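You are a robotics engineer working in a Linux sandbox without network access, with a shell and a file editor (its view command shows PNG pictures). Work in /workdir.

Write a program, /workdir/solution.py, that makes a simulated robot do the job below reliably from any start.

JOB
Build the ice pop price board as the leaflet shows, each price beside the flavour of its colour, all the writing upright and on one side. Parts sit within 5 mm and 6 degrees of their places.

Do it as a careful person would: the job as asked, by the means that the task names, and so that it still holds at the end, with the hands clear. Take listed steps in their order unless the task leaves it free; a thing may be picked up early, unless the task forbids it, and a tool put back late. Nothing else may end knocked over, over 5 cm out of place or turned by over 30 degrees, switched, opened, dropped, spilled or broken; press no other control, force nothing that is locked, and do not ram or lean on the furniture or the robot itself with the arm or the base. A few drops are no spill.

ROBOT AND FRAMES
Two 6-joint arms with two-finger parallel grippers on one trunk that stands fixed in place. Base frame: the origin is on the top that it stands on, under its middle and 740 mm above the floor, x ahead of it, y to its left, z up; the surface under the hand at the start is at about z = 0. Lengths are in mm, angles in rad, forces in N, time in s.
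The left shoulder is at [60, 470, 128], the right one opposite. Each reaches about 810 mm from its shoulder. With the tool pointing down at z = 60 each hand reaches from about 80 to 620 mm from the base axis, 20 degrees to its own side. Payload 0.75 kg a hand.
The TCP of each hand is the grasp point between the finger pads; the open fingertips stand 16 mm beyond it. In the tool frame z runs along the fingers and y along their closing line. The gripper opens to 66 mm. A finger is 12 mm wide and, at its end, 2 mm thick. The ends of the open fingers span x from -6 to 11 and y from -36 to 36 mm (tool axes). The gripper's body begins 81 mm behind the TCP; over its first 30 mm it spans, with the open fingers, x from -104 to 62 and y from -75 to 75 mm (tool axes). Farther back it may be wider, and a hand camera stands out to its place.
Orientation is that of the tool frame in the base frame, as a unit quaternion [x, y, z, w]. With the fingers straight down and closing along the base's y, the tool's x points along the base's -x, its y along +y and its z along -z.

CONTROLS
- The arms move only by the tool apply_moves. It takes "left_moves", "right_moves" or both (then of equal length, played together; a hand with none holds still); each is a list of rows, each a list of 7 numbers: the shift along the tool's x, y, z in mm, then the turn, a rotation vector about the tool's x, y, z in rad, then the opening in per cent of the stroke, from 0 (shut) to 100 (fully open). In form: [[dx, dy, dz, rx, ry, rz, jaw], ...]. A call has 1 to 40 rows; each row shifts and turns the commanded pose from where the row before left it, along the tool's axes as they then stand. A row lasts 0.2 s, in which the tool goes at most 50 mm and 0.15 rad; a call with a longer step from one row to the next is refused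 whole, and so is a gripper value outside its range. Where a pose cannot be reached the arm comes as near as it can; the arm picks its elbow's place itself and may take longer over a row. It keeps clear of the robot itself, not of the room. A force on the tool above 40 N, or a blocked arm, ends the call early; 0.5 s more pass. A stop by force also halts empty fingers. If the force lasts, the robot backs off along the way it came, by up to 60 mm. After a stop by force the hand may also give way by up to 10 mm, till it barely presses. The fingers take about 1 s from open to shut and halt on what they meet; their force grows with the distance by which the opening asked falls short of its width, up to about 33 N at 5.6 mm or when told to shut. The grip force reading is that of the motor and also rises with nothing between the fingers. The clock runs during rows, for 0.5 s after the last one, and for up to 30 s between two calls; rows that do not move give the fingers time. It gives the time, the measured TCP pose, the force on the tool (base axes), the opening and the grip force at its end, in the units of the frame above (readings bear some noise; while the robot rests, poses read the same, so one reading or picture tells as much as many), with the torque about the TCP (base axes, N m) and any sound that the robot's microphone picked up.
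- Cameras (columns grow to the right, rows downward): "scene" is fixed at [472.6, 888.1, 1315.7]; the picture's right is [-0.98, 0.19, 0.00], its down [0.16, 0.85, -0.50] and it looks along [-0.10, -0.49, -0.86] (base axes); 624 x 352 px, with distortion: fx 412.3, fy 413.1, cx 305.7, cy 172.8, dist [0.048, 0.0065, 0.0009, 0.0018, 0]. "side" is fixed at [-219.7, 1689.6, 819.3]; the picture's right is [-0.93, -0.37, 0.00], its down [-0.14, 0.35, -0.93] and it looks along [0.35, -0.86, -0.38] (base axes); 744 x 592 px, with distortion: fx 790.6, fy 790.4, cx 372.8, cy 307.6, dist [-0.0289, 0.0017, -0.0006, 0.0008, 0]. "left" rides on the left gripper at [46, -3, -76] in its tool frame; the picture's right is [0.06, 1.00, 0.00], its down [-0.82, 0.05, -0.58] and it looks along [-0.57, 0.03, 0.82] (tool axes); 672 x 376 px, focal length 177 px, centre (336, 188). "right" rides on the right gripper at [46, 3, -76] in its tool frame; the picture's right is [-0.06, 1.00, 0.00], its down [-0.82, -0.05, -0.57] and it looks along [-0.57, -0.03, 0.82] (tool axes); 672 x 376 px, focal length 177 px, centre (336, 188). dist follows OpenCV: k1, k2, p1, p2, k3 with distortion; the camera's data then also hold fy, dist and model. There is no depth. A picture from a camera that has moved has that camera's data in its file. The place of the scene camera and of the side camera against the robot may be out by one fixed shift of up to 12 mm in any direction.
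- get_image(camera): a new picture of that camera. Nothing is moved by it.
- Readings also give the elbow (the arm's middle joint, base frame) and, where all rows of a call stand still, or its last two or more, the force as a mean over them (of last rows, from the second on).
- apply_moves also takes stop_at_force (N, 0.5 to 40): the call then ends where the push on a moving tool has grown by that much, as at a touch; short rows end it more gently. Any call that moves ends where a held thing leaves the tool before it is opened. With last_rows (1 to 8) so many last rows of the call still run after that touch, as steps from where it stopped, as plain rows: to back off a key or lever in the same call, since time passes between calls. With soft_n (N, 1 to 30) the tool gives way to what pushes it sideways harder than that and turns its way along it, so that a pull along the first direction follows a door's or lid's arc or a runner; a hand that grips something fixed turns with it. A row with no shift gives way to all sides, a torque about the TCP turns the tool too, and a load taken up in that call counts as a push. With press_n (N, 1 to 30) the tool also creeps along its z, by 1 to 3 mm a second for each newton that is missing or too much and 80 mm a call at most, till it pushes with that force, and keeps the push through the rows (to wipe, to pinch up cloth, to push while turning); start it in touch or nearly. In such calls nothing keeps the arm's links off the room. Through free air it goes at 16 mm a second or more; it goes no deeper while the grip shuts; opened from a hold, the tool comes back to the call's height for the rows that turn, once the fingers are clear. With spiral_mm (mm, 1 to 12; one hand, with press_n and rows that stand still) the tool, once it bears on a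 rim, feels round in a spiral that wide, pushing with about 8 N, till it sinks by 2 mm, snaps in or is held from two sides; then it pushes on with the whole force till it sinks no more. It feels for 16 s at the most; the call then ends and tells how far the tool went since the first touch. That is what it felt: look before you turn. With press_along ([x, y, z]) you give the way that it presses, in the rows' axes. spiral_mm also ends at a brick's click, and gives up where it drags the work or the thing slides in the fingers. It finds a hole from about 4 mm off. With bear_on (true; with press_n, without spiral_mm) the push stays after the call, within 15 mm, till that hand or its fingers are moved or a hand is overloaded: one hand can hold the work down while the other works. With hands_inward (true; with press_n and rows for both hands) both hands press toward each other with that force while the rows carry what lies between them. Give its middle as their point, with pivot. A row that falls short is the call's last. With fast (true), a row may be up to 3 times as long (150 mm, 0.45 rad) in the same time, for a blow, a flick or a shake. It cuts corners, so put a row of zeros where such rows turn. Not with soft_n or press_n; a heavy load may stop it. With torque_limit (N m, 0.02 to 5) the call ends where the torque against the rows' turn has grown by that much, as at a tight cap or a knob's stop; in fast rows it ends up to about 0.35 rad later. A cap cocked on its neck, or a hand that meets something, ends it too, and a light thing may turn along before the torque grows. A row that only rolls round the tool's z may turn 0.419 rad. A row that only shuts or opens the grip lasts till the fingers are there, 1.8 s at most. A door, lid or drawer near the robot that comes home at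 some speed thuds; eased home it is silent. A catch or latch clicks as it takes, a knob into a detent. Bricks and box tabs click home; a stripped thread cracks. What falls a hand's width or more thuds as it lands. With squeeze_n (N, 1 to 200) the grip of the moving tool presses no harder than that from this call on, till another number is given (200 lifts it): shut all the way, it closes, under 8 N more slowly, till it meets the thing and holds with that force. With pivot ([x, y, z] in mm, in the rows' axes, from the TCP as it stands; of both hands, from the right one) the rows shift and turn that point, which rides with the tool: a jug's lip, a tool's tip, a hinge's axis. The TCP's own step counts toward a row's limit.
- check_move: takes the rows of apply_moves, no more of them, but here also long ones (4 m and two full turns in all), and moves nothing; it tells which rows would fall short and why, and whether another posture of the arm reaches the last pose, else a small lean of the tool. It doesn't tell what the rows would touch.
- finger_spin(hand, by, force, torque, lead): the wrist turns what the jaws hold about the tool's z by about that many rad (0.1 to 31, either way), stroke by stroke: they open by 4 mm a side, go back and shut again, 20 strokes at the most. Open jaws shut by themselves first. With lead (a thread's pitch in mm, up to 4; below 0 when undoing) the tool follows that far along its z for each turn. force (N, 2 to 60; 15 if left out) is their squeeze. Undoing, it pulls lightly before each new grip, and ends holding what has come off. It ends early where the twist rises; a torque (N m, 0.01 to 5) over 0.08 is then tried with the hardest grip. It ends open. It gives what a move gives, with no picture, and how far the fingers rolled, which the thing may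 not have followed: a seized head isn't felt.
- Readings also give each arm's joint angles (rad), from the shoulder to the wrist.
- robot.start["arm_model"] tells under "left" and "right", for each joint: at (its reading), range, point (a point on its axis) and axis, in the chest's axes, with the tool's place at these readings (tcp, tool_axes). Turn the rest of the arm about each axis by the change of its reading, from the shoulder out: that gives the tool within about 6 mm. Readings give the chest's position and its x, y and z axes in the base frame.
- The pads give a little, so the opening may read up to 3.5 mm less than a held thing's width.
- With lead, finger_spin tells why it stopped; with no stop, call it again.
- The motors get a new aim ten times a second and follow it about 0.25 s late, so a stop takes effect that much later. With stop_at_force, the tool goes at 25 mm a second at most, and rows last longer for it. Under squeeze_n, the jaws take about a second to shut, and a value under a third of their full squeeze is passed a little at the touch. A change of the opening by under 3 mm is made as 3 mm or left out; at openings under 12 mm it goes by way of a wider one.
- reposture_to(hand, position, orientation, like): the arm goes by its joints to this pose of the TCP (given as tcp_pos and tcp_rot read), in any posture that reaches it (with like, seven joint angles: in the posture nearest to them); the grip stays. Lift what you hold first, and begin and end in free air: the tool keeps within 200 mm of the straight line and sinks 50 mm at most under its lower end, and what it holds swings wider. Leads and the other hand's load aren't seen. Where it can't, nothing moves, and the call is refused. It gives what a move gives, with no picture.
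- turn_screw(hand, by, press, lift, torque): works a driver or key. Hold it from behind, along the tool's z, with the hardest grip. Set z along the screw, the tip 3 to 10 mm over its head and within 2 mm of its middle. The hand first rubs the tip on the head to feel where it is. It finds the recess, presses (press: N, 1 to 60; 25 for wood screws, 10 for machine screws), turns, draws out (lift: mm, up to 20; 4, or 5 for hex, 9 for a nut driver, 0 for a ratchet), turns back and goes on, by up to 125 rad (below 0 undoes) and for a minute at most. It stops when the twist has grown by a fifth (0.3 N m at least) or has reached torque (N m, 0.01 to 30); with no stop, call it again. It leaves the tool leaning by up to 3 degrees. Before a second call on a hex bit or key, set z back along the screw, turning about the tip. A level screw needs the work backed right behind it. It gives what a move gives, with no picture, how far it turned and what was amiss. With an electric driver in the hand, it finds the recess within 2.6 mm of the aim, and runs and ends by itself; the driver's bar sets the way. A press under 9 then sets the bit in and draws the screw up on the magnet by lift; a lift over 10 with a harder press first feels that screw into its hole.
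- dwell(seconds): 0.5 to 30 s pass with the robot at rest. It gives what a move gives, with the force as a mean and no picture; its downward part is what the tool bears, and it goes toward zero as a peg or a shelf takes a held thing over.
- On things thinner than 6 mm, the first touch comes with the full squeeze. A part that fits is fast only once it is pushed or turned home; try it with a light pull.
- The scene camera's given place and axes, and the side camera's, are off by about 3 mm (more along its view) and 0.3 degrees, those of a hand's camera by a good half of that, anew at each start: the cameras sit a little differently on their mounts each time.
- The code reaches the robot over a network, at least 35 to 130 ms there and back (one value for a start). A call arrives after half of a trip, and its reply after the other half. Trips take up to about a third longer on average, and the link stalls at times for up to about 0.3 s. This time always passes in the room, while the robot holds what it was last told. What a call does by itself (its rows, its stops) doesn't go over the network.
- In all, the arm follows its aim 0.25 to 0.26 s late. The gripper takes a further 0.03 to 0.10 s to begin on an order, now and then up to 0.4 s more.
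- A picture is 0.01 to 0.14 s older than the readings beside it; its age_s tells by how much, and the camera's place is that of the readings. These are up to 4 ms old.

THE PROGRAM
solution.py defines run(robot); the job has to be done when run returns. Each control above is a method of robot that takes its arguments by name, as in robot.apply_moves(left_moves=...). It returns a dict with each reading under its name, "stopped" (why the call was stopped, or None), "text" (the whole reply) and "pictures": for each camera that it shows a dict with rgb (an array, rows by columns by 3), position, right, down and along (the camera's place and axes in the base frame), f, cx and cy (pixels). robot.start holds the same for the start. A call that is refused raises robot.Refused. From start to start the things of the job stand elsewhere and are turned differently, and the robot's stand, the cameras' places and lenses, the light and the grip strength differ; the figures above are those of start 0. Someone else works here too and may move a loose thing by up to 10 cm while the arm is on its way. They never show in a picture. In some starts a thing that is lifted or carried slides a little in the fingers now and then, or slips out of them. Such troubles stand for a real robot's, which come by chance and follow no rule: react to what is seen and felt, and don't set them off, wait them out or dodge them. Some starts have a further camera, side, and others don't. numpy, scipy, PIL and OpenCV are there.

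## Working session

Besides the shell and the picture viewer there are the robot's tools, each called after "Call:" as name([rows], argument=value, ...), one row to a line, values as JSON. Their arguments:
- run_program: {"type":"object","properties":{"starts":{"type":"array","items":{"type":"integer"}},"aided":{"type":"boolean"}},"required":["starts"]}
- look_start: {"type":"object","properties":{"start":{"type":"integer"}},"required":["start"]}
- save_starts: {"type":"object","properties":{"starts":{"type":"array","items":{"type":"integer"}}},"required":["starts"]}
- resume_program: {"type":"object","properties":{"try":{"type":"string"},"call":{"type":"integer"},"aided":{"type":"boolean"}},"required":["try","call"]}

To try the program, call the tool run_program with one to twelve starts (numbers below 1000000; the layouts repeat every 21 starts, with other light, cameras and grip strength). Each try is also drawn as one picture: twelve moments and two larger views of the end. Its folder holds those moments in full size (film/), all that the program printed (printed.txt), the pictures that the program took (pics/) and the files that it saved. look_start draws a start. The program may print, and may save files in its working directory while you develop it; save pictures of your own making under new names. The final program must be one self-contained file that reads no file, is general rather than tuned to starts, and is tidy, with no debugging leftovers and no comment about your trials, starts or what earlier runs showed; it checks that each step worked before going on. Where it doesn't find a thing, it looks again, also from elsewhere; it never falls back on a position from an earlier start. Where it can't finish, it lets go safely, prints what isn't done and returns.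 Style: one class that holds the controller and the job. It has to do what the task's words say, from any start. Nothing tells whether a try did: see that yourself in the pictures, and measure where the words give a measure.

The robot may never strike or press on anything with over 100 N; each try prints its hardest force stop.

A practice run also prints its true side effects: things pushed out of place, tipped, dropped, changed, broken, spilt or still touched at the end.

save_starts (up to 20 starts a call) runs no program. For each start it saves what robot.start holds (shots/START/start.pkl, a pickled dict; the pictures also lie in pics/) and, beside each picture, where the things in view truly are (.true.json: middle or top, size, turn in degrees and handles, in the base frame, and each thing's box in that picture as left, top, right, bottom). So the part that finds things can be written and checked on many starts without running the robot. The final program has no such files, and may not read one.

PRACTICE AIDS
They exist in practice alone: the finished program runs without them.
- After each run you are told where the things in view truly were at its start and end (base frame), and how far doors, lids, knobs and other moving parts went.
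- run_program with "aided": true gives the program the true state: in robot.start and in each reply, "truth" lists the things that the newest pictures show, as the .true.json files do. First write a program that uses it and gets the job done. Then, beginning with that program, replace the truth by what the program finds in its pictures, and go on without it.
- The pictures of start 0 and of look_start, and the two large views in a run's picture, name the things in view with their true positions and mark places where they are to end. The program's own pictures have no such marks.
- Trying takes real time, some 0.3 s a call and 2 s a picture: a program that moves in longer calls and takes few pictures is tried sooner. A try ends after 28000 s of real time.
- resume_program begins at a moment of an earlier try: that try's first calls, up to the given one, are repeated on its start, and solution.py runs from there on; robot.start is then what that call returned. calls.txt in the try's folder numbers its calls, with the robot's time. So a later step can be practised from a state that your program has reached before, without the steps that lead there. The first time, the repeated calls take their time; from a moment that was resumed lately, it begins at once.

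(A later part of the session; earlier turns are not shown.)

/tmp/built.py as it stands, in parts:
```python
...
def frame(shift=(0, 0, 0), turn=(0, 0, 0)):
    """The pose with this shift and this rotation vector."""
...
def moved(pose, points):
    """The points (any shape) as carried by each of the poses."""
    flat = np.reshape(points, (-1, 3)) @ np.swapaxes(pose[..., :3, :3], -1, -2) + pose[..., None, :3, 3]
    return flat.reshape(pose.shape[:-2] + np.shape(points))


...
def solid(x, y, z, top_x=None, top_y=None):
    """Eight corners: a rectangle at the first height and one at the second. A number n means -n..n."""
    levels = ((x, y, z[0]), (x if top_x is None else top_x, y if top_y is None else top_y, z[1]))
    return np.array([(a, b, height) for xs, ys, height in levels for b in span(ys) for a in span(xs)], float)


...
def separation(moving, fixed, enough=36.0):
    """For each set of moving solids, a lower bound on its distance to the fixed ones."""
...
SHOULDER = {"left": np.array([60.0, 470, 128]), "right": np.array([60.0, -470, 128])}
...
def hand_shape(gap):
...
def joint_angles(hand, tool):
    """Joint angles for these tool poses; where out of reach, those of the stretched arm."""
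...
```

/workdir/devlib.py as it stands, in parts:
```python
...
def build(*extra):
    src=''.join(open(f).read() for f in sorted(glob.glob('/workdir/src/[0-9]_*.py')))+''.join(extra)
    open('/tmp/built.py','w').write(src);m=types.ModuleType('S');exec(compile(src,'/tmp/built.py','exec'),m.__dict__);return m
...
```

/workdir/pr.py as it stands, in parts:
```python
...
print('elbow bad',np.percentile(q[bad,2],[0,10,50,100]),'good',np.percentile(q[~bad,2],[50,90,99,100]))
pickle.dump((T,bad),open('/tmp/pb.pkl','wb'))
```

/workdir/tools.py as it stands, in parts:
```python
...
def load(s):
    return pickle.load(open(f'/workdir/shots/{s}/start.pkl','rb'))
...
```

```bash
cd /workdir; export OMP_NUM_THREADS=1 OPENBLAS_NUM_THREADS=1; cat > pr2.py <<'EOF'
import pickle
from devlib import *
from scipy.optimize import minimize
S=build();T,bad=pickle.load(open('/tmp/pb.pkl','rb'));q=S.joint_angles('right',T)
W=S.frame(S.SHOULDER['right']*(1,1,0),q[:,:1]*S.Z)
hand=S.moved(S.inv(W)@T,S.hand_shape(33)[2:10]if 0 else S.hand_shape(33)[:10]);I=S.inv(T)
def report(n,d):
    t=min(np.sort(d[bad]),key=lambda t:3*(d[bad]>t).sum()+(d[~bad]<=t).sum());print(n,'thr %.1f missed %d false %d'%(t,(d[bad]>t).sum(),(d[~bad]<=t).sum()),'bad',np.percentile(d[bad],[50,90,100]))
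def boxd(p,lo,hi):return S.norm(np.maximum(np.maximum(lo-p,p-hi),0),axis=-1)
def f(x):
    col=S.SHOULDER['right']*(1,1,0)+np.outer(np.linspace(x[0],x[1],8),S.Z);p=S.moved(I,col)
    return np.minimum(boxd(p,np.array([x[2],-x[4],x[5]]),np.array([x[3],x[4],x[6]])),boxd(p,np.array([x[7],-x[9],x[10]]),np.array([x[8],x[9],x[11]]))).min(1)
def loss(x):
    z=(f(x)-x[12])/3;return (3*np.logaddexp(0,z[bad]).sum()+np.logaddexp(0,-z[~bad]).sum())+(((x-x0)/15)**2).sum()
x0=np.array([20,140,-20,26,75,-104,-81,-104,62,20,-135,-80,70.]);r=minimize(loss,x0,method='Powell');print(r.x.round(),r.fun);report('boxes',f(r.x))
for n,sh in(('sq52',[S.solid(52,52,(20,146))]),('oct',None)):
    if sh is None:
        a=[S.separation(hand,S.moved(S.frame(turn=k*S.Z),S.solid(52,52,(20,146))[None]),90.) for k in(0,np.pi/4)];report(n,np.maximum(*a))
    else: report(n+' turned',S.separation(hand,np.array(sh),90.))
EOF
python pr2.py
```

```text
[  20.   77.  -16.   17.   41. -113.  -59.  -36.   29.   11. -135.  -40.  116.] 525.7276015164796
boxes thr 117.9 missed 20 false 100 bad [110.16 121.57 139.84]
sq52 turned thr 20.9 missed 34 false 147 bad [15.95 35.46 50.76]
oct thr 20.9 missed 36 false 136 bad [17.17 35.46 50.76]
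```

```bash
cd /workdir && ls && wc -l src/*.py && cat src/1_geometry.py src/2_parts.py
```

```text
a1.py
a2.py
a3.py
a4.py
a5.py
b1.py
b2.py
b3.py
b4.py
b5.py
b6.py
c1.py
c2.py
c3.py
c4.py
c5.py
cu.py
devlib.py
e1.py
e2.py
e3.py
e4.py
e5.py
e6.py
e7.py
e8.py
ed.py
f1.py
f2.py
f3.py
faces.pkl
faces2.pkl
ins.py
lg.sh
lib0.py
m1.py
mem.py
mk.py
mock.py
p1.py
pics
plan.py
pr.py
pr2.py
r1.py
r2.py
runs
seg.sh
sh.py
shots
sm.py
solution.py
src
src_009
src_012
start0
t1.py
t2.py
t3.py
t4.py
tools.py
v
vis0.py
   220 src/1_geometry.py
   102 src/2_parts.py
   297 src/3_pictures.py
   297 src/4_motion.py
   241 src/5_seeing.py
   216 src/6_looking.py
   268 src/7_handling.py
   207 src/8_job.py
    22 src/collect.py
    88 src/dev.py
    21 src/steps.py
    16 src/x_check.py
    30 src/x_drop.py
  2025 total
"""Builds the ice pop price board: three posts, five rows of slat and price tile, the headboard.

Both arms are calibrated on the way against the things that their cameras see: one Kalman filter
holds the arms' errors and the places of all things, and is fed by the things' edges in each picture.
Lengths are in mm, angles in rad. Poses are 4 x 4 matrices; most functions also take stacks of them.
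"""
from functools import cache, partial
from itertools import islice, permutations, product
from types import SimpleNamespace

import cv2
import numpy as np
from numpy.linalg import inv, norm
from scipy.linalg import block_diag
from scipy.ndimage import grey_dilation
from scipy.spatial.transform import Rotation

HANDS = ("left", "right")
OTHER = {"left": "right", "right": "left"}
X, Y, Z = np.eye(3)


# ---------------------------------------------------------------- geometry

def frame(shift=(0, 0, 0), turn=(0, 0, 0)):
    """The pose with this shift and this rotation vector."""
    shift, turn = np.broadcast_arrays(np.asarray(shift, float), np.asarray(turn, float))
    pose = np.zeros(shift.shape[:-1] + (4, 4))
    rotation = Rotation.from_rotvec(turn.reshape(-1, 3).copy()).as_matrix()
    pose[..., :3, :3] = rotation.reshape(shift.shape[:-1] + (3, 3))
    pose[..., :3, 3] = shift
    pose[..., 3, 3] = 1
    return pose


def from_axes(x, y, z, origin):
    pose = frame(origin + 0 * z)
    pose[..., :3, :3] = np.stack(np.broadcast_arrays(x, y, z), -1)
    return pose


def from_twist(vector):
    return frame(vector[..., :3], vector[..., 3:])


def twist(pose):
    """Shift and rotation vector of a pose, as six numbers."""
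    turn = Rotation.from_matrix(pose[..., :3, :3].reshape(-1, 3, 3)).as_rotvec()
    return np.concatenate([pose[..., :3, 3], turn.reshape(pose.shape[:-2] + (3,))], -1)


def unit(vector):
    return vector / (norm(vector, axis=-1, keepdims=True) + 1e-12)


def moved(pose, points):
    """The points (any shape) as carried by each of the poses."""
    flat = np.reshape(points, (-1, 3)) @ np.swapaxes(pose[..., :3, :3], -1, -2) + pose[..., None, :3, 3]
    return flat.reshape(pose.shape[:-2] + np.shape(points))


def raised(pose, heights):
    return frame(np.multiply.outer(heights, Z)) @ pose


def adjoint(axes):
    """The matrix that takes a twist along these axes into the frame in which they are given."""
    carry = block_diag(axes[:3, :3], axes[:3, :3])
    carry[:3, 3:] = np.cross(axes[:3, 3], axes[:3, :3].T).T
    return carry


def doubt_of(shift, turn, axes=np.eye(4)):
    """The covariance of a twist that has these standard deviations along and about the given axes."""
    return adjoint(axes) @ np.diag(np.r_[shift * np.ones(3), turn * np.ones(3)] ** 2) @ adjoint(axes).T


def table_axes(pose):
    """The base frame's axes in the frame of a thing at this pose."""
    return frame(turn=-twist(pose)[3:])


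def upward(tools):
    """For each pose of a tool, the way that is nearest to straight up and has no part along its closing line."""
    return unit(Z - tools[..., :3, 1] * tools[..., 2:3, 1])


def span(size):
    return (-size, size) if np.isscalar(size) else tuple(sorted(size))


def solid(x, y, z, top_x=None, top_y=None):
    """Eight corners: a rectangle at the first height and one at the second. A number n means -n..n."""
    levels = ((x, y, z[0]), (x if top_x is None else top_x, y if top_y is None else top_y, z[1]))
    return np.array([(a, b, height) for xs, ys, height in levels for b in span(ys) for a in span(xs)], float)


FACES = np.array([(0, 2, 4, 6), (1, 3, 5, 7), (0, 1, 4, 5), (2, 3, 6, 7), (0, 1, 2, 3), (4, 5, 6, 7)])
EDGES = np.array([(a, a + bit) for a in range(8) for bit in (1, 2, 4) if not a & bit])


def planes(solids):
    """Outward normals and offsets of the solids' faces."""
    corners = solids[..., FACES, :]
    normals = unit(np.cross(corners[..., 3, :] - corners[..., 0, :], corners[..., 2, :] - corners[..., 1, :]))
    outward = corners.mean(-2) - solids.mean(-2, keepdims=True)
    normals *= np.sign((normals * outward).sum(-1, keepdims=True))
    return normals, (normals * corners[..., 0, :]).sum(-1)


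def separation(moving, fixed, enough=36.0):
    """For each set of moving solids, a lower bound on its distance to the fixed ones."""
    def beyond(faces, corners):
        return ((faces[0] @ np.swapaxes(corners, -1, -2)).min(-1) - faces[1]).max(-1)

    low, high = moving.min(2)[:, :, None], moving.max(2)[:, :, None]
    apart = np.maximum(low - fixed.max(1), fixed.min(1) - high).max(-1)
    sets, first, second = np.nonzero(apart < enough)
    result = np.full(len(moving), enough)
    if len(sets):
        near = moving[sets, first]
        gaps = np.maximum(beyond(planes(near), fixed[second]), beyond([p[second] for p in planes(fixed)], near))
        np.minimum.at(result, sets, np.maximum(gaps, apart[sets, first, second]))
    return result


def cast(solids, rays):
    """Where rays from the origin first hit: multiple of the ray, index of the solid (or -1), normal."""
    normals, offsets = planes(solids)
    slope = (rays @ normals.reshape(-1, 3).T).reshape(len(rays), -1, 6)
    reach = offsets / np.where(abs(slope) < 1e-9, 1e-9, slope)
    entries = np.where(slope < -1e-9, reach, -np.inf)
    entry = entries.max(-1)
    entry[(entry < 1e-3) | (entry >= np.where(slope < -1e-9, np.inf, reach).min(-1))] = 1e9
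    rows, index = np.arange(len(rays)), entry.argmin(1)
    depth = entry[rows, index]
    hit = depth < 1e9
    return depth, np.where(hit, index, -1), normals[index, entries[rows, index].argmax(-1)] * hit[:, None]


# ---------------------------------------------------------------- the robot

SHOULDER = {"left": np.array([60.0, 470, 128]), "right": np.array([60.0, -470, 128])}
JOINT_SIGNS = {"left": np.array([-1, 1, 1, -1, 1, -1]), "right": np.ones(6)}
ELBOW, FOREARM, WRIST_TO_TCP, STROKE = np.array([60.0, 0, 300]), 300.0, 199.7, 66.0
JOINT_LOW = np.array([-2.6, -1.4, 0.5, -1.9, 0.3, -2.95])
JOINT_HIGH = np.array([2.6, 1.17, 2.95, 1.9, 2.13, 2.95])
JOINT_LEVERS = np.array([500, 550, 400, 220, 260, 160])
FRICTION_LAG = np.array([4.5, 9, 6, 3, 3, 5]) / 1000
DOWN, HALF_TURN = frame(turn=np.pi * Y), frame(turn=np.pi * Z)

# The error of an arm: joint offsets, then twists of its base, its tool, its camera, and a part that
# changes as the arm moves.
OFFSETS, BASE, TOOL, MOUNT, SLOP = (slice(6 * i, 6 * i + 6) for i in range(5))
ARM_SIGMA = np.array([0.015, 0.006, 0.01, 0.05, 0.02, 0.05, 1, 1, 1.5, 0.008, 0.008, 0.001,
                      3, 2, 3, 0.004, 0.004, 0.02, 1, 1, 1, 0.003, 0.003, 0.003,
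                      0.6, 0.6, 0.6, 0.002, 0.002, 0.002])

UPPER_ARM_SHAPE = np.array([solid(28, 42, (20, 325)), solid((0, 90), 42, (272, 330))])
FOREARM_SHAPE = np.array([solid(32, 38, (0, 200)), solid(28, 34, (200, 325))])
GRIPPER_SHAPE = np.array([solid((-20, 26), 75, (-104, -81)), solid(22, 32, (-142, -104)),
                          solid((40, 62), 12, (-100, -73)), solid((-104, -58), 23, (-135, -88)),
                          solid((-62, 50), 12, (-140, -104)), solid(30, 32, (-225, -142))])
ROBOT_STAND = np.array([solid(42, 42, (0, 50)), solid(36, 36, (50, 105)),
                        solid((-23, 13), 18, (100, 600), (-178, -142)), solid((-190, -60), 50, (600, 780))]
                       + [block + SHOULDER[hand] * (1, 1, 0) for hand in HANDS
                          for block in (solid(85, 85, (0, 20)), solid(52, 52, (20, 146)))])
ROOM = np.array([solid(1500, 1500, (-200, 0)), solid((800, 1000), 1500, (0, 1500))])


def hand_shape(gap):
    fingers = []
    for side in (-1, 1):
        root = (side * gap / 2, side * (gap / 2 + 24))
        fingers += [solid((-25, 30), root, (-42, 16), (-5, 7), (side * gap / 2, side * (gap / 2 + 2))),
                    solid((-18, 24), root, (-81, -42), (-25, 30))]
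    return np.concatenate([fingers, GRIPPER_SHAPE])


def link_poses(hand, q):
    """Poses of the upper arm, the forearm and the tool for these joint angles."""
    upper = frame(SHOULDER[hand], Z * q[..., 0:1]) @ frame(turn=Y * q[..., 1:2])
    fore = upper @ frame(ELBOW, Y * q[..., 2:3])
    wrist = fore @ frame(FOREARM * Z, Z * q[..., 3:4]) @ frame(turn=Y * q[..., 4:5])
    return upper, fore, wrist @ frame(WRIST_TO_TCP * Z, Z * q[..., 5:6])


def joint_angles(hand, tool):
    """Joint angles for these tool poses; where out of reach, those of the stretched arm."""
    x, y, z = np.moveaxis(tool[..., :3, 3] - WRIST_TO_TCP * tool[..., :3, 2] - SHOULDER[hand], -1, 0)
    upper, kink = norm(ELBOW), np.arctan2(ELBOW[0], ELBOW[2])
    bend = np.arccos(np.clip((x * x + y * y + z * z - upper ** 2 - FOREARM ** 2) / (2 * upper * FOREARM), -1, 1))
    lean = np.arctan2(np.hypot(x, y), z) - np.arctan2(FOREARM * np.sin(bend), upper + FOREARM * np.cos(bend))
    waist = np.arctan2(y, x)
    rest = inv(frame(turn=np.multiply.outer(waist, Z)) @ frame(turn=np.multiply.outer(lean + bend, Y))) @ tool
    return np.stack([waist, lean - kink, bend + kink, np.arctan2(rest[..., 1, 2], rest[..., 0, 2]),
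                     np.arccos(np.clip(rest[..., 2, 2], -1, 1)), np.arctan2(rest[..., 2, 1], -rest[..., 2, 0])], -1)


def base_error(hand, errors):
    plate = frame(SHOULDER[hand] * (1, 1, 0))
    return plate @ from_twist(errors[..., BASE]) @ inv(plate)


def true_links(hand, q, errors):
    """As link_poses, for an arm with these errors."""
    upper, fore, tool = (base_error(hand, errors) @ link for link in link_poses(hand, q + errors[..., OFFSETS]))
    return upper, fore, tool @ from_twist(errors[..., TOOL] + errors[..., SLOP])


def spare(q):
    """How far the nearest joint is from its limit."""
    return np.minimum(q - JOINT_LOW, JOINT_HIGH - q).min(-1)


def effort(step):
    """About how far the hand and its load sweep in this step of the joints."""
    return norm(step * JOINT_LEVERS, axis=-1)


# ---------------------------------------------------------------- the things

# A part's frame has x along the board and z up; its writing faces -y. A post's origin is at its shoulder.
ROWS = ("green", "brown", "yellow", "pink", "white")
SOCKETS, BLOCK_SOCKETS = (-131.0, 45.0, 131.0), (-70.0, 0.0, 70.0)
FOOT_TOP, BLOCK_TOP, POST_TOP, PIN_TOP, TENON, ROW_HEIGHT = 40.0, 37.0, 162.0, 176.0, 30.0, 32.0

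SHAPES = {
    "foot": np.array([solid(170, 60, (0, FOOT_TOP))]),
    "block": np.array([solid(100, 35, (0, BLOCK_TOP))]),
    "post": np.array([solid(13, (4.4 * side, 12 * side), (0, 157.5)) for side in (-1, 1)]
                     + [solid(13, (4.4 * side, 12 * side), (157.5, POST_TOP), None, (7.4 * side, 12 * side))
                        for side in (-1, 1)]
                     + [solid(5, 8, (0, 157.5)), solid(7, 9, (-27, 0)), solid(5, 7, (-TENON, -27), 7, 9)]),
    "slat": np.array([solid(74, 9, (0, ROW_HEIGHT)), solid(82, 3.3, (0, ROW_HEIGHT))]),
    "tile": np.array([solid(29, 9, (0, ROW_HEIGHT)), solid(37, 3.3, (0, ROW_HEIGHT))]),
    "headboard": np.array([solid(150, 15, (0, 22)), solid(122, 4, (22, 56)), solid(122, 4, (56, 78), 70)]),
    "leaflet": np.array([solid(210, (-96, -94), (0, 265), None, (38, 40))]),
}
# What takes up room as well, but has no sharp edges to be measured.
ROUND_SHAPES = {"post": np.array([solid(4, 4, (157.5, PIN_TOP))]),
                "leaflet": np.array([solid(205, (-90, 96), (0, 200), 150, (10, 14))])}
BULK = {kind: np.concatenate([shape, ROUND_SHAPES.get(kind, shape[:0])]) for kind, shape in SHAPES.items()}
LINES = {kind: shape[:, EDGES].reshape(-1, 2, 3) for kind, shape in SHAPES.items()}
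LINES["foot"] = np.concatenate([LINES["foot"]] + [solid(7.6, 9.8, (FOOT_TOP, 0))[[(0, 1), (1, 3), (3, 2), (2, 0)], :] + x * X
                                                  for x in SOCKETS])
MODEL_DOUBT = doubt_of(0.12, 0.001)
# Half length, depth, lowest and highest level of the middle of the writing.
WRITING_FIELD = {"slat": (24, 9, 7, 25), "tile": (21, 9, 7, 25), "headboard": (48, 4, 34, 66)}
TABLE_AREA = ((-80, -720), (790, 720))
STANDING_DOUBT = doubt_of((3, 3, 0.05), (0.001, 0.001, 0.05))
SOCKET_DOUBT = doubt_of(0.7, (0.015, 0.015, 0.03))
# How far above its place a part is first touched as it comes down, for those that the hand takes all the way.
ENTRY = {"post": TENON, "headboard": PIN_TOP - POST_TOP}
# The way of a slat or tile into its grooves: the height of its leading end above the pins' tips, its shift toward that
# end, and the lift of its other end.
TILTED_ENTRY = ((25, -1.5, 10), (9, -1.5, 10), (5, -1.5, 10), (-19, -1.5, 10), (-19, 2.5, 10), (-20, 2.5, 0), (-30, 1, 0))
UPSIDE_DOWN, END_FOR_END = frame(ROW_HEIGHT * Z, np.pi * Y), frame(POST_TOP * Z, np.pi * Y)
QUARTER_TURN = frame(turn=np.pi / 2 * Z)

# The poses in which a thing may rest on the table, the one in which it stands there at first coming first.
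RESTS = {kind: [np.eye(4)] for kind in SHAPES}
RESTS["slat"] = RESTS["tile"] = [np.eye(4), frame(9 * Z, -np.pi / 2 * X)]
RESTS["headboard"] = [np.eye(4), frame(15 * Z, -np.pi / 2 * X), frame(18.9 * Z, -np.radians(101) * X)]
RESTS["post"] = [frame(12.5 * Z, np.pi / 2 * Y), frame(TENON * Z)]

# Families of grasps. Each has a frame with y along the closing line and z toward the hand, the x and z in that frame
# at which the fingers meet, the tool's tilts about the closing line in degrees, and the part's width.
GRIPS = {kind: [(frame(16 * Z, side * np.pi / 2 * X), shifts, ((6, 13), (10.5,))[side % 2], range(-60, 61, 10),
                 (18, 32)[side % 2]) for side in range(4)]
         for kind, shifts in (("slat", (0, -15, 15, -32, 32, -50, 50)), ("tile", (0, -11, 11, -19, 19)))}
GRIPS["post"] = [(frame(turn=side * np.pi / 2 * Z), (0, 8), (138, 110, 65, 25), range(0, 151, 15), (24, 26)[side % 2])
                 for side in range(4)]
GRIPS["headboard"] = [(np.eye(4), (0, -25, 25, -50, 50), (50, 60), range(-72, 73, 12), 8)]
GRIPS["headboard"] += [(frame(11 * Z, side * np.pi / 2 * X), (0, -25, 25), (23, 24), range(-40, 41, 10), 22) for side in (-1, 1)]
GRASP = np.dtype([("tool", float, (4, 4)), ("taking", float, (4, 4)), ("lean", float), ("width", float), ("opening", float),
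                  ("cost", float)])


@cache
def grasps(kind):
    """The ways to hold a part. In its frame: the tool's pose as it holds it, and as it takes it, which may be leaning
    so that the closing fingers tip the part."""
    options = []
    for family, (side, shifts, heights, tilts, width) in enumerate(GRIPS[kind]):
        leans = (0, -16, 16, -30, 30, -45, 45) if family == 0 and kind != "post" else (0,)
        for shift, height, tilt, lean, roll, wide in product(shifts, heights, tilts, leans, (0, np.pi), (True, False)):
            turn = frame(turn=np.radians(tilt) * Y) @ DOWN @ frame(turn=roll * Z)
            options.append((side @ frame((shift, 0, height)) @ turn, side @ frame((shift, 0, height), np.radians(lean) * X) @ turn,
                            lean, width, min(STROKE, width + ((52 if wide else 24) if lean else (16 if wide else 9))),
                            (tilt / 28) ** 2 + abs(shift) / 30 + heights.index(height) + abs(lean) / 4 + (not wide) / 10))
    return np.array(options, GRASP).view(np.recarray)


def priced(options, costs):
    """Those of the grasps that have a finite cost, with that cost, the cheapest first."""
    options = options.copy()
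    options.cost = costs
    return options[np.argsort(costs)[:np.isfinite(costs).sum()]]


def takeovers(kind):
    """The plain grasps in which a part can be taken anew and then stood up."""
    options = grasps(kind)
    return options[(options.lean == 0) & (options.opening > options.width + 10) & from_above(options)]


def cheapest(plans):
    return min(plans, key=lambda plan: plan[0])


def from_above(options):
    """Which of the grasps leave a part's underside free and hold it from its upper half."""
    return (abs(options.tool[:, 2, 1]) < 0.5) & (options.tool[:, 2, 2] < 0.2)


def marks(kind):
    """The corners of the box round a thing."""
    low, high = SHAPES[kind].min((0, 1)), SHAPES[kind].max((0, 1))
    return solid(*zip(low + 1, high - 1))
```

```bash
cd /workdir && cat src/8_job.py
```

```text
    # ------------------------------------------------------------ the board

    def seat_of(self, thing):
        """The thing's place in the frame of the foot."""
        if thing.kind == "post":
            return frame((SOCKETS[self.posts.index(thing)], 0, FOOT_TOP))
        if thing.kind == "headboard":
            return frame((0, 0, FOOT_TOP + POST_TOP))
        middle = np.mean(SOCKETS[:2] if thing.kind == "slat" else SOCKETS[1:])
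        return frame((middle, 0, FOOT_TOP + ROW_HEIGHT * ROWS.index(thing.colour)))

    def levels(self, thing):
        """Heights above its place: the highest at which the thing may be let go, and that of the first touch."""
        if thing.kind in ENTRY:
            return 0, ENTRY[thing.kind]
        below = ROW_HEIGHT * ROWS.index(thing.colour)
        return max(0, POST_TOP - 34 - below), PIN_TOP - below

    def goal(self, thing, height=0):
        """The thing's pose at this height above its place, lined up with the posts that take it."""
        pose = raised(self.foot.pose @ self.seat_of(thing), height)
        if thing.kind == "post":
            return pose
        posts = {"slat": self.posts[:2], "tile": self.posts[1:], "headboard": self.posts[::2]}[thing.kind]
        level = min(self.seat_of(thing)[2, 3] - FOOT_TOP + height, POST_TOP)
        first, last = (moved(post.pose, level * Z) for post in posts)
        along = unit((last - first) * (1, 1, 0))
        return from_axes(along, np.cross(Z, along), Z, np.r_[(first + last)[:2] / 2, pose[2, 3]])

    def way_in(self, thing, end):
        """Poses from above the thing's place to where it is well in. A slat or tile has little play, so it comes
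        tilted: this end (-1 or 1) goes into its groove and presses that post aside, then the other end comes down."""
        entry = self.levels(thing)[1]
        if thing.kind in ENTRY:
            return np.array([self.goal(thing, height) for height in (entry + 25, entry + 9, entry + 5, 0)])
        corner = end * SHAPES[thing.kind][0, :, 0].max()
        return np.array([self.goal(thing, entry + height) @ frame((corner + end * shift) * X, lift / 2 / corner * Y) @ frame(-corner * X)
                         for height, shift, lift in TILTED_ENTRY])

    def lag_behind(self, thing, pose):
        """How far the thing is above this pose, at the corner of its underside where that is most."""
        underside = marks(thing.kind)[:4]
        return (moved(self.pose(thing), underside) - moved(pose, underside))[:, 2].max()

    def insert(self, thing):
        hand, grasp = thing.holder, self.arms[thing.holder].grasp
        release, entry = self.levels(thing)
        if self.place_strain(hand, thing, self.holds(hand, thing)).argmin():
            self.turn_frame(thing, HALF_TURN)

        def tools(end):
            return self.tool_for(thing, self.way_in(thing, end))

        def lowest(obstacles):
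            """The deepest pose of the tool from which it can let the thing go."""
            poses = self.tool_for(thing, np.array([self.goal(thing, height) for height in np.linspace(release, 0, int(release / 4) + 1)]))
            q = self.joints(hand, poses)
            clear = (self.room(hand, q, obstacles, gap=grasp.width + 14).min(0) > 5) & (spare(q) > 0)
            return poses[max(0, np.cumprod(clear).sum() - 1)]

        self.attempt = hand, self.tool_for(thing, self.goal(thing))
        costs = {end: self.strain(hand, tools(end)[:4], 0, [0], self.obstacles(), grasp.width).max() for end in (-1, 1)}
        ends = sorted(costs, key=lambda end: costs[end] + end * np.sign(self.seat_of(thing)[0, 3]) * -0.5)
        ends = ends[:1 + int(np.isfinite(costs[ends[1]]))]
        swept = np.array([lowest(self.obstacles())] + [tools(end)[2] for end in ends])
        swept = np.concatenate(self.body(hand, self.joints(hand, swept)))
        self.travel(hand, tools(ends[0])[0], keep_off=swept)
        underside = marks(thing.kind)[:4]
        points = np.vstack([moved(self.goal(thing, height), underside) for height in (entry - 10, entry + 20)])
        self.set_opening(OTHER[hand], STROKE)
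        observer = self.face_toward(points, [thing, self.foot] + [post for post in self.posts if post.base is self.foot],
                                    np.outer((-1, 1), self.foot.pose[:3, 1]), max(140, 0.75 * np.ptp(underside)), swept)
        self.loosen(self.foot, doubt_of((0.5, 0.5, 0), (0, 0, 0.003)))
        self.check_grip(thing, observer)
        if self.foot.misses > 1:
            raise RuntimeError("the foot doesn't show where it was")
        for end in np.resize(ends, 4):
            self.glide(hand, tools(end)[1])
            self.check_grip(thing, observer)
            self.settle(hand, tools(end)[2], 1.0, 5)
            self.glide(hand, tools(end)[3:], step=7, free=False)
            self.check_grip(thing, observer)
            if self.lag_behind(thing, self.way_in(thing, end)[-1]) < 7:
                break
            self.rise(hand, 36)
        else:
            raise RuntimeError(f"the {thing.name} doesn't go in")
        if thing.kind in ENTRY:
            self.glide(hand, self.tool_for(thing, self.goal(thing, -6)), free=False)
        else:
            self.glide(hand, lowest(np.concatenate([self.obstacles(), self.other_arm(hand)])), free=False)
        thing.base, thing.seat = self.foot, self.seat_of(thing)
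        self.let_go(thing, self.goal(thing), SOCKET_DOUBT + doubt_of((0.5, 0.5, 1.5), 0))

    def is_seated(self, thing):
        if thing.pose is None or thing.holder or self.foot.pose is None:
            return False
        turns = (np.eye(4), HALF_TURN)[:1 + (thing.kind == "post" or not thing.oriented)]
        misses = twist(inv(self.foot.pose @ self.seat_of(thing)) @ thing.pose @ np.array(turns))
        return ((norm(misses[:, :3], axis=1) < 4.5) & (norm(misses[:, 3:], axis=1) < np.radians(5.5))).any()

    def strays(self):
        """The things on the table that have lately not shown where they were."""
        return [thing for thing in self.things if thing.misses and thing.pose is not None and not thing.holder and thing.base is None]

    def withdraw(self):
        """Takes both hands clear of each other and of what is on the table."""
        for hand in self.free_hands():
            if self.room(hand, self.arms[hand].q[None], self.other_arm(hand))[1, 0] < 15:
                self.set_opening(hand, max(self.arms[hand].opening, self.arms[hand].gap + 10))
                self.rise(hand, HANDOVER_WAY, -self.tool(hand)[:3, 2])
        for hand, arm in self.arms.items():
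            for _ in range(7):
                if self.room(hand, arm.q[None], np.concatenate([self.obstacles(), self.unknown()]))[1, 0] < 15:
                    self.rise(hand, 30)

    def install(self, thing):
        """Puts the thing in its place, starting over from wherever it is when a step fails."""
        self.failures = []
        for attempt in range(8):
            self.attempt = None
            try:
                if attempt:
                    self.withdraw()
                for other in self.strays():
                    if other is not thing and other.misses > (0 if attempt else 1):
                        self.locate(other)
                if not thing.holder and (thing.pose is None or thing.misses):
                    self.locate(thing)
                if not self.is_seated(thing):
                    self.fetch(thing)
                    self.insert(thing)
                    if not (self.examine(thing, np.outer((-1, 1), self.foot.pose[:3, 1])) and self.is_seated(thing)):
                        thing.misses += 1
                        raise RuntimeError(f"the {thing.name} doesn't show in its place")
                thing.base, thing.seat = self.foot, self.seat_of(thing)
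                return
            except (RuntimeError, self.robot.Refused) as trouble:
                print(trouble)
                self.failures += [self.attempt] if self.attempt else []
        raise RuntimeError(f"the {thing.name} can't be put in its place")

    def direct_cost(self, thing, without=()):
        return self.plan_direct(thing, {hand: self.holds(hand, thing, without) for hand in HANDS})[0]

    def assign_posts(self):
        """Orders the posts so that each is within easy reach of a hand that serves its socket."""
        costs, posts = np.zeros((3, 3)), self.posts
        for shift in range(3):
            self.posts = posts[-shift:] + posts[:-shift]
            for socket, post in enumerate(self.posts):
                costs[(socket - shift) % 3, socket] = min(self.direct_cost(post, without=posts), 99)
        self.posts = [posts[index] for index in min(permutations(range(3)), key=lambda order: norm(costs[order, range(3)]))]

    def prepare(self):
        """Finds all the things and the side on which each bears its writing."""
        for hand in HANDS:
            self.synchronise(hand)
        for _ in range(3):
            if self.clutter is UNSURVEYED:
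                self.survey_table()
        if self.foot.pose is None:
            raise RuntimeError("the foot is nowhere to be seen")
        self.locate(self.block)
        for thing in self.pieces + [self.headboard]:
            self.locate(thing)
            self.orient(thing)
        self.assign_posts()

    def assemble(self):
        self.prepare()
        for _ in self.posts:
            waiting = [post for post in self.posts if post.base is not self.foot]
            self.install(min(waiting, key=lambda post: 0 if post.pose is None else self.direct_cost(post)))
        for thing in self.pieces + [self.headboard]:
            self.install(thing)
        self.inspect()

    def inspect(self):
        """Measures the whole board once more from its front."""
        parts = self.riders(self.foot)
        for thing in parts:
            self.loosen(thing, doubt_of(1, 0.01))
        for x in SOCKETS[::2]:
            self.look_at(moved(self.foot.pose, x / 2 * X + solid(70, 0, (FOOT_TOP, FOOT_TOP + POST_TOP + 40))), parts,
                         -self.foot.pose[:3, 1], 190)

    def clear_hands(self):
        """Sets down what the hands still hold and takes them away from the board."""
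        self.withdraw()
        for arm in self.arms.values():
            if arm.load:
                self.put_aside(arm.load)
        self.park_all()

    def build(self):
        for step in (self.assemble, self.clear_hands, self.clear_hands):
            try:
                step()
            except (RuntimeError, self.robot.Refused) as trouble:
                print(trouble)
        undone = [thing.name for thing in self.posts + self.pieces + [self.headboard] if not self.is_seated(thing)]
        print("Not in place: " + ", ".join(undone) if undone else "The price board is built.")


def run(robot):
    PriceBoard(robot).build()
```

```bash
cd /workdir && cat src/4_motion.py
```

```text
# ---------------------------------------------------------------- the job

HOME = (240, 390, 320, -30, 0)
# Poses of the left hand (the right one's are mirrored): x, y, z, then heading and lean in degrees.
SURVEY = ((300, 200, 300, 0, 0), (200, 200, 290, 0, 8), (340, 170, 310, 0, -24), (360, 260, 330, -10, -44),
          (300, 170, 300, -80, -20), (280, 190, 300, -90, 0), (280, 340, 310, -90, 0), (330, 420, 320, 0, -15),
          (270, 400, 290, 0, 8), (330, 400, 310, 60, -20), (190, 270, 290, -125, 0))
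UNSURVEYED = np.array([solid((150, 800), 700, (0, 215)), solid((480, 800), 700, (0, 270))])

# What is kept clear of later, for the sake of low things that may have been moved or are no part of the job.
CLUTTER = np.array([solid((-80, 800), 750, (0, 40)), solid((630, 800), 750, (0, 80))])
APPROACH, LIFT, HANDOVER_WAY = 60.0, 100.0, 70.0
NO_PLAN = np.inf, None, None, None


def stand_pose(hand, x, y, z, heading, lean):
    side = 1 if hand == "left" else -1
    return frame((x, side * y, z), side * np.radians(heading) * Z) @ DOWN @ frame(turn=np.radians(lean) * Y)


def read_tool(reply, hand):
    tool = link_poses(hand, np.delete(reply[hand + "_joint angles"], 2) * JOINT_SIGNS[hand])[2]
    tool[:3, 3] = reply[hand + "_tcp_pos"]
    return tool


def read_camera(picture):
    return from_twist(twist(from_axes(picture["right"], picture["down"], picture["along"], picture["position"])))


class PriceBoard:
    """Holds the robot and what is known about the table, and builds the board."""

    def __init__(self, robot):
        self.robot = robot
        self.random = np.random.default_rng(0)
        self.things, self.survey = [], []
        self.attempt, self.failures = None, []
        self.clutter = UNSURVEYED
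        self.covariance = np.diag(np.tile(ARM_SIGMA, 2) ** 2)
        self.arms = {}
        for index, hand in enumerate(HANDS):
            picture = robot.start["pictures"][hand]
            tool = read_tool(robot.start, hand)
            self.arms[hand] = SimpleNamespace(
                q=joint_angles(hand, tool), aim=None, gap=STROKE, opening=STROKE, load=None, grasp=None, tint=None, slop_at=np.zeros(6),
                mount=inv(tool) @ read_camera(picture), lag=np.stack([np.zeros(6), FRICTION_LAG], 1),
                lag_covariance=np.tile(np.diag([0.006, 0.002]) ** 2, (6, 1, 1)),
                errors=np.zeros(len(ARM_SIGMA)), slots=np.arange(len(ARM_SIGMA)) + index * len(ARM_SIGMA))
        self.foot = self.add_thing("foot", "foot", "dark wood")
        self.block = self.add_thing("post block", "block", "dark wood")
        self.leaflet = self.add_thing("leaflet", "leaflet", "white")
        self.posts = [self.add_thing(f"post {number}", "post", "light wood") for number in (1, 2, 3)]
        for post, x in zip(self.posts, BLOCK_SOCKETS):
            post.base, post.seat = self.block, frame((x, 0, BLOCK_TOP))
        self.slats = [self.add_thing(f"{colour} slat", "slat", colour) for colour in ROWS]
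        self.tiles = [self.add_thing(f"{colour} tile", "tile", colour) for colour in ROWS]
        self.pieces = [piece for row in zip(self.slats, self.tiles) for piece in row]
        self.headboard = self.add_thing("headboard", "headboard", "blue")

    # ------------------------------------------------------------ where things are

    def tool(self, hand):
        return true_links(hand, self.arms[hand].q, self.arms[hand].errors)[2]

    def pose(self, thing):
        """The thing's pose on the table; that of a held thing is kept in the frame of the tool."""
        return self.tool(thing.holder) @ thing.pose if thing.holder else thing.pose

    def joints(self, hand, tool):
        """Joint readings at which the tool truly has these poses."""
        errors = self.arms[hand].errors
        ideal = inv(base_error(hand, errors)) @ tool @ inv(from_twist(errors[TOOL] + errors[SLOP]))
        return joint_angles(hand, ideal) - errors[OFFSETS]

    def body(self, hand, q, gap=None):
        """The arm's solids at these joint angles: upper arm first, then forearm, then hand."""
        shapes = UPPER_ARM_SHAPE, FOREARM_SHAPE, hand_shape(self.arms[hand].gap if gap is None else gap)
        links = true_links(hand, q, self.arms[hand].errors)
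        return np.concatenate([moved(link, shape) for link, shape in zip(links, shapes)], -3)

    def solids(self, without=()):
        """The solids of all things that are known to stand on the table."""
        shapes = [moved(thing.pose, BULK[thing.kind]) for thing in self.things
                  if thing.pose is not None and not thing.holder and not any(thing is other for other in without)]
        return np.concatenate([ROOM[:0]] + shapes)

    def obstacles(self, without=()):
        return np.concatenate([ROOM, ROBOT_STAND, self.solids(without)])

    def unknown(self):
        """Room that may be taken by things whose place isn't known: each may have fallen and lie nearby, or have
        stayed on its feet."""
        rooms = list(self.clutter)
        for thing in self.things:
            if thing.pose is None and thing.last_pose is not None:
                corners = moved(thing.last_pose, marks(thing.kind))
                low, high = corners.min(0), corners.max(0)
                for margin, top in ((100, 90), (100 if thing.base else 50, FOOT_TOP + PIN_TOP)):
                    rooms.append(solid(*zip(low[:2] - margin, high[:2] + margin), (0, min(top, high[2] + 15))))
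        return np.array(rooms)

    def loaded_body(self, hand, q):
        load, body = self.arms[hand].load, self.body(hand, q)
        if load is None:
            return body
        tool = true_links(hand, q, self.arms[hand].errors)[2]
        return np.concatenate([body, moved(tool @ load.pose, BULK[load.kind])], -3)

    def room(self, hand, q, *obstacles, gap=None):
        """Clearances of the arm (with its load, if no gap is given) at each row of joint angles: first from the robot
        itself, less what the robot keeps by itself, then from each set of obstacles."""
        body = self.loaded_body(hand, q) if gap is None else self.body(hand, q, gap)
        upper = inv(true_links(hand, q, self.arms[hand].errors)[0])[:, None]
        folded = body[:, 4:] @ np.swapaxes(upper[..., :3, :3], -1, -2) + upper[..., None, :3, 3]
        own = np.minimum(separation(body[:, 1:], ROBOT_STAND, 50.0) - 15, separation(folded, UPPER_ARM_SHAPE))
        return np.array([own] + [separation(body[:, 1:], solids) for solids in obstacles])

    def free_hands(self):
        return [hand for hand in HANDS if self.arms[hand].load is None]

    def other_arm(self, hand):
        return self.loaded_body(OTHER[hand], self.arms[OTHER[hand]].q)

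    # ------------------------------------------------------------ moving

    def read(self, reply):
        for hand, arm in self.arms.items():
            q = joint_angles(hand, read_tool(reply, hand))
            arm.lag_covariance[:, 0, 0] += effort(q - arm.q) * 0.0002 ** 2
            arm.q, arm.gap = q, reply[hand + "_finger_gap"]
            self.drift(hand, q)

    def synchronise(self, hand):
        """Makes the commanded pose, from which all rows count, equal to the measured one."""
        arm = self.arms[hand]
        tool = link_poses(hand, arm.q)[2]
        try:
            self.read(self.robot.reposture_to(
                hand=hand, position=tool[:3, 3].tolist(), orientation=Rotation.from_matrix(tool[:3, :3]).as_quat().tolist(),
                like=np.insert(arm.q * JOINT_SIGNS[hand], 2, 0).tolist()))
        except self.robot.Refused:
            pass
        arm.aim = arm.q.copy()

    def play(self, hand, aims):
        """Commands these joint angles in turn, and tells whether the robot let the arm follow them all. Raises
        RuntimeError if the arm is stopped or loses its load."""
        arm = self.arms[hand]
        for first in range(0, len(aims), 40):
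            batch = aims[first:first + 40]
            poses = link_poses(hand, np.vstack([arm.aim, batch]))[2]
            rows = [step + [min(100.0, 100 * arm.opening / STROKE)] for step in twist(inv(poses[:-1]) @ poses[1:]).tolist()]
            reply = self.robot.apply_moves(**{hand + "_moves": rows})
            self.read(reply)
            stopped, short = reply["stopped"] or "", "out of reach" in reply["text"]
            arm.aim = arm.q.copy() if stopped else batch[-1]
            if (stopped or short) and "measured one" not in stopped:
                self.synchronise(hand)
            self.check_loads(stopped)
            if stopped:
                raise RuntimeError(stopped)
            if short:
                return False
        return True

    def follow(self, hand, path, slack=0.002, free=True):
        """Runs along a path of joint angles. A joint lags its aim by its sag plus, against the way that it goes,
        its friction: both are made up for, and learnt anew from each move through free air."""
        arm = self.arms[hand]
        mark, side, aims = arm.q, np.zeros(6), [arm.aim]
        for q in path:
            moving = abs(q - mark) > slack
            side = np.where(moving, np.sign(q - mark), side)
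            mark = np.where(moving, q, mark)
            aim = q + arm.lag[:, 0] + side * arm.lag[:, 1]
            poses = link_poses(hand, np.array([aims[-1], aim]))[2]
            step = twist(inv(poses[0]) @ poses[1])
            count = int(max(norm(step[:3]) / 47, norm(step[3:]) / 0.14)) + 1
            aims += list(np.linspace(aims[-1], aim, count + 1)[1:])
        if not self.play(hand, np.array(aims[1:] + aims[-1:])):
            return False
        for joint in np.nonzero(side * free)[0]:
            covariance, weights = arm.lag_covariance[joint], np.array([1, side[joint]])
            covariance[0, 0] += 0.001 ** 2
            gain = covariance @ weights / (weights @ covariance @ weights + 0.002 ** 2)
            arm.lag[joint] += gain * np.clip(arm.aim[joint] - arm.q[joint] - weights @ arm.lag[joint], -0.02, 0.02)
            covariance -= np.outer(gain, weights @ covariance)
        return True

    def miss(self, hand, tool):
        """About how far the fingers are from where they would be at this pose of the tool."""
        way = twist(inv(tool) @ self.tool(hand))
        return max(norm(way[:3]), 90 * norm(way[3:]))

    def settle(self, hand, tool, tolerance, tries, free=True):
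        """Corrects the pose until the tool is this near to the given one, and tells how far off it stays."""
        for _ in range(tries):
            if self.miss(hand, tool) > tolerance:
                self.follow(hand, [self.joints(hand, tool)], slack=0.001, free=free)
        return self.miss(hand, tool)

    def glide(self, hand, tools, step=14.0, free=True):
        """Moves the tool along a straight line to this pose, or through these poses with a halt at each."""
        poses = [self.tool(hand)]
        for tool in np.reshape(tools, (-1, 4, 4)):
            way = twist(inv(poses[-1]) @ tool)
            count = int(max(norm(way[:3]), 250 * norm(way[3:])) / step) + 1
            poses += list(poses[-1] @ from_twist(np.outer(np.arange(1, count + 1) / count, way))) + [tool]
        self.follow(hand, self.joints(hand, np.array(poses[1:-1])), free=free)

    def set_opening(self, hand, opening):
        arm = self.arms[hand]
        if arm.opening != opening:
            arm.opening = opening
            self.play(hand, np.array([arm.aim] * 2))

    def route(self, hand, goal):
        """Corners of a path through free room to these joint angles, or None."""
        start = self.arms[hand].q
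        ends = np.array([start, goal])
        unknown = self.unknown()
        unknown = unknown[self.room(hand, goal[None], *unknown[:, None])[1:, 0] > 0]
        obstacles, margins = (self.obstacles(), self.other_arm(hand), unknown), np.array([[22], [22], [34], [22]])
        end_room = self.room(hand, ends, *obstacles)[:, None]
        if end_room[..., 1].min() < 0 or spare(goal) < -0.03:
            return None

        def free(a, b):
            q = np.linspace(a, b, int(effort(b - a) / 25) + 2)
            needed = np.minimum(margins, (end_room - 1 + 0.1 * effort(q[:, None] - ends)).min(2))
            return all((self.room(hand, q[i::3], *obstacles) >= needed[:, i::3]).all() for i in range(min(3, len(q))))

        # Two trees of free ways grow from the ends until they meet; each entry is the way to its last corner.
        trees, way = ([[start]], [[goal]]), [start, goal] if free(start, goal) else None
        for turn in range(0 if way else 1200):
            own, other = trees[turn % 2], trees[1 - turn % 2]
            aim = ends[turn % 2] + self.random.random() ** 2 * (ends[1 - turn % 2] - ends[turn % 2])
            aim += (self.random.normal(size=6) * (.3, .3, .3, .3, .3, .4) - (0, .5, 0, 0, 0, 0)) * min(0.6 + turn / 100, 2)
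            aim = aim.clip(JOINT_LOW, JOINT_HIGH)
            branch = min(own, key=lambda branch: effort(branch[-1] - aim))
            corner = branch[-1] + (aim - branch[-1]) * min(1, self.random.uniform(40, 400) / effort(aim - branch[-1]))
            if free(branch[-1], corner):
                own.append(branch + [corner])
                nearest = min(other, key=lambda branch: effort(branch[-1] - corner))
                if free(corner, nearest[-1]):
                    way = (own[-1] + nearest[::-1])[::1 - 2 * (turn % 2)]
                    break
        if way is None:
            return None
        for _ in range(12 if len(way) > 2 else 0):
            first, last = sorted(self.random.choice(len(way) - 1, 2, replace=False))
            cut = [way[index] + self.random.random() * (way[index + 1] - way[index]) for index in (first, last)]
            if free(*cut):
                way = way[:first + 1] + cut + way[last + 1:]
        corners, index = [], 0
        while index < len(way) - 1:
            index = next(later for later in range(len(way) - 1, index, -1) if later == index + 1 or free(way[index], way[later]))
            corners.append(way[index])
        return corners

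    def run_route(self, hand, corners):
        path = [self.arms[hand].q]
        for corner in corners:
            start, step = path[-1], corner - path[-1]
            poses = link_poses(hand, np.linspace(start, corner, 9))[2]
            ways = twist(inv(poses[:-1]) @ poses[1:])
            count = int(8 * max(norm(ways[:, :3], axis=1).max() / 42, norm(ways[:, 3:], axis=1).max() / 0.13)) + 2
            speeds = np.minimum(np.minimum(np.arange(count), np.arange(count)[::-1]) + 1, 2)
            path += list(start + np.outer(np.cumsum(speeds) / speeds.sum(), step))
        return self.follow(hand, path[1:])

    def go(self, hand, q):
        """Takes the arm to these joint angles round all obstacles, if there is a way."""
        for _ in range(2):
            corners = self.route(hand, q)
            if corners is None or self.run_route(hand, corners):
                return corners is not None
        return False

    def travel(self, hand, tool, keep_off=ROOM[:0]):
        """Takes the tool to this pose. The other arm makes way if it has to, or if it is near the given solids."""
        crowded = len(keep_off) and separation(keep_off[None], self.other_arm(hand))[0] < 34
        if crowded or not self.go(hand, self.joints(hand, tool)):
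            self.park(OTHER[hand])
            if not self.go(hand, self.joints(hand, tool)):
                raise RuntimeError(f"no free way for the {hand} arm")

    def park(self, hand):
        home = self.joints(hand, stand_pose(hand, *HOME))
        if effort(home - self.arms[hand].q) > 30:
            self.go(hand, home)

    def park_all(self):
        for hand in HANDS + HANDS[:1]:
            self.park(hand)
```

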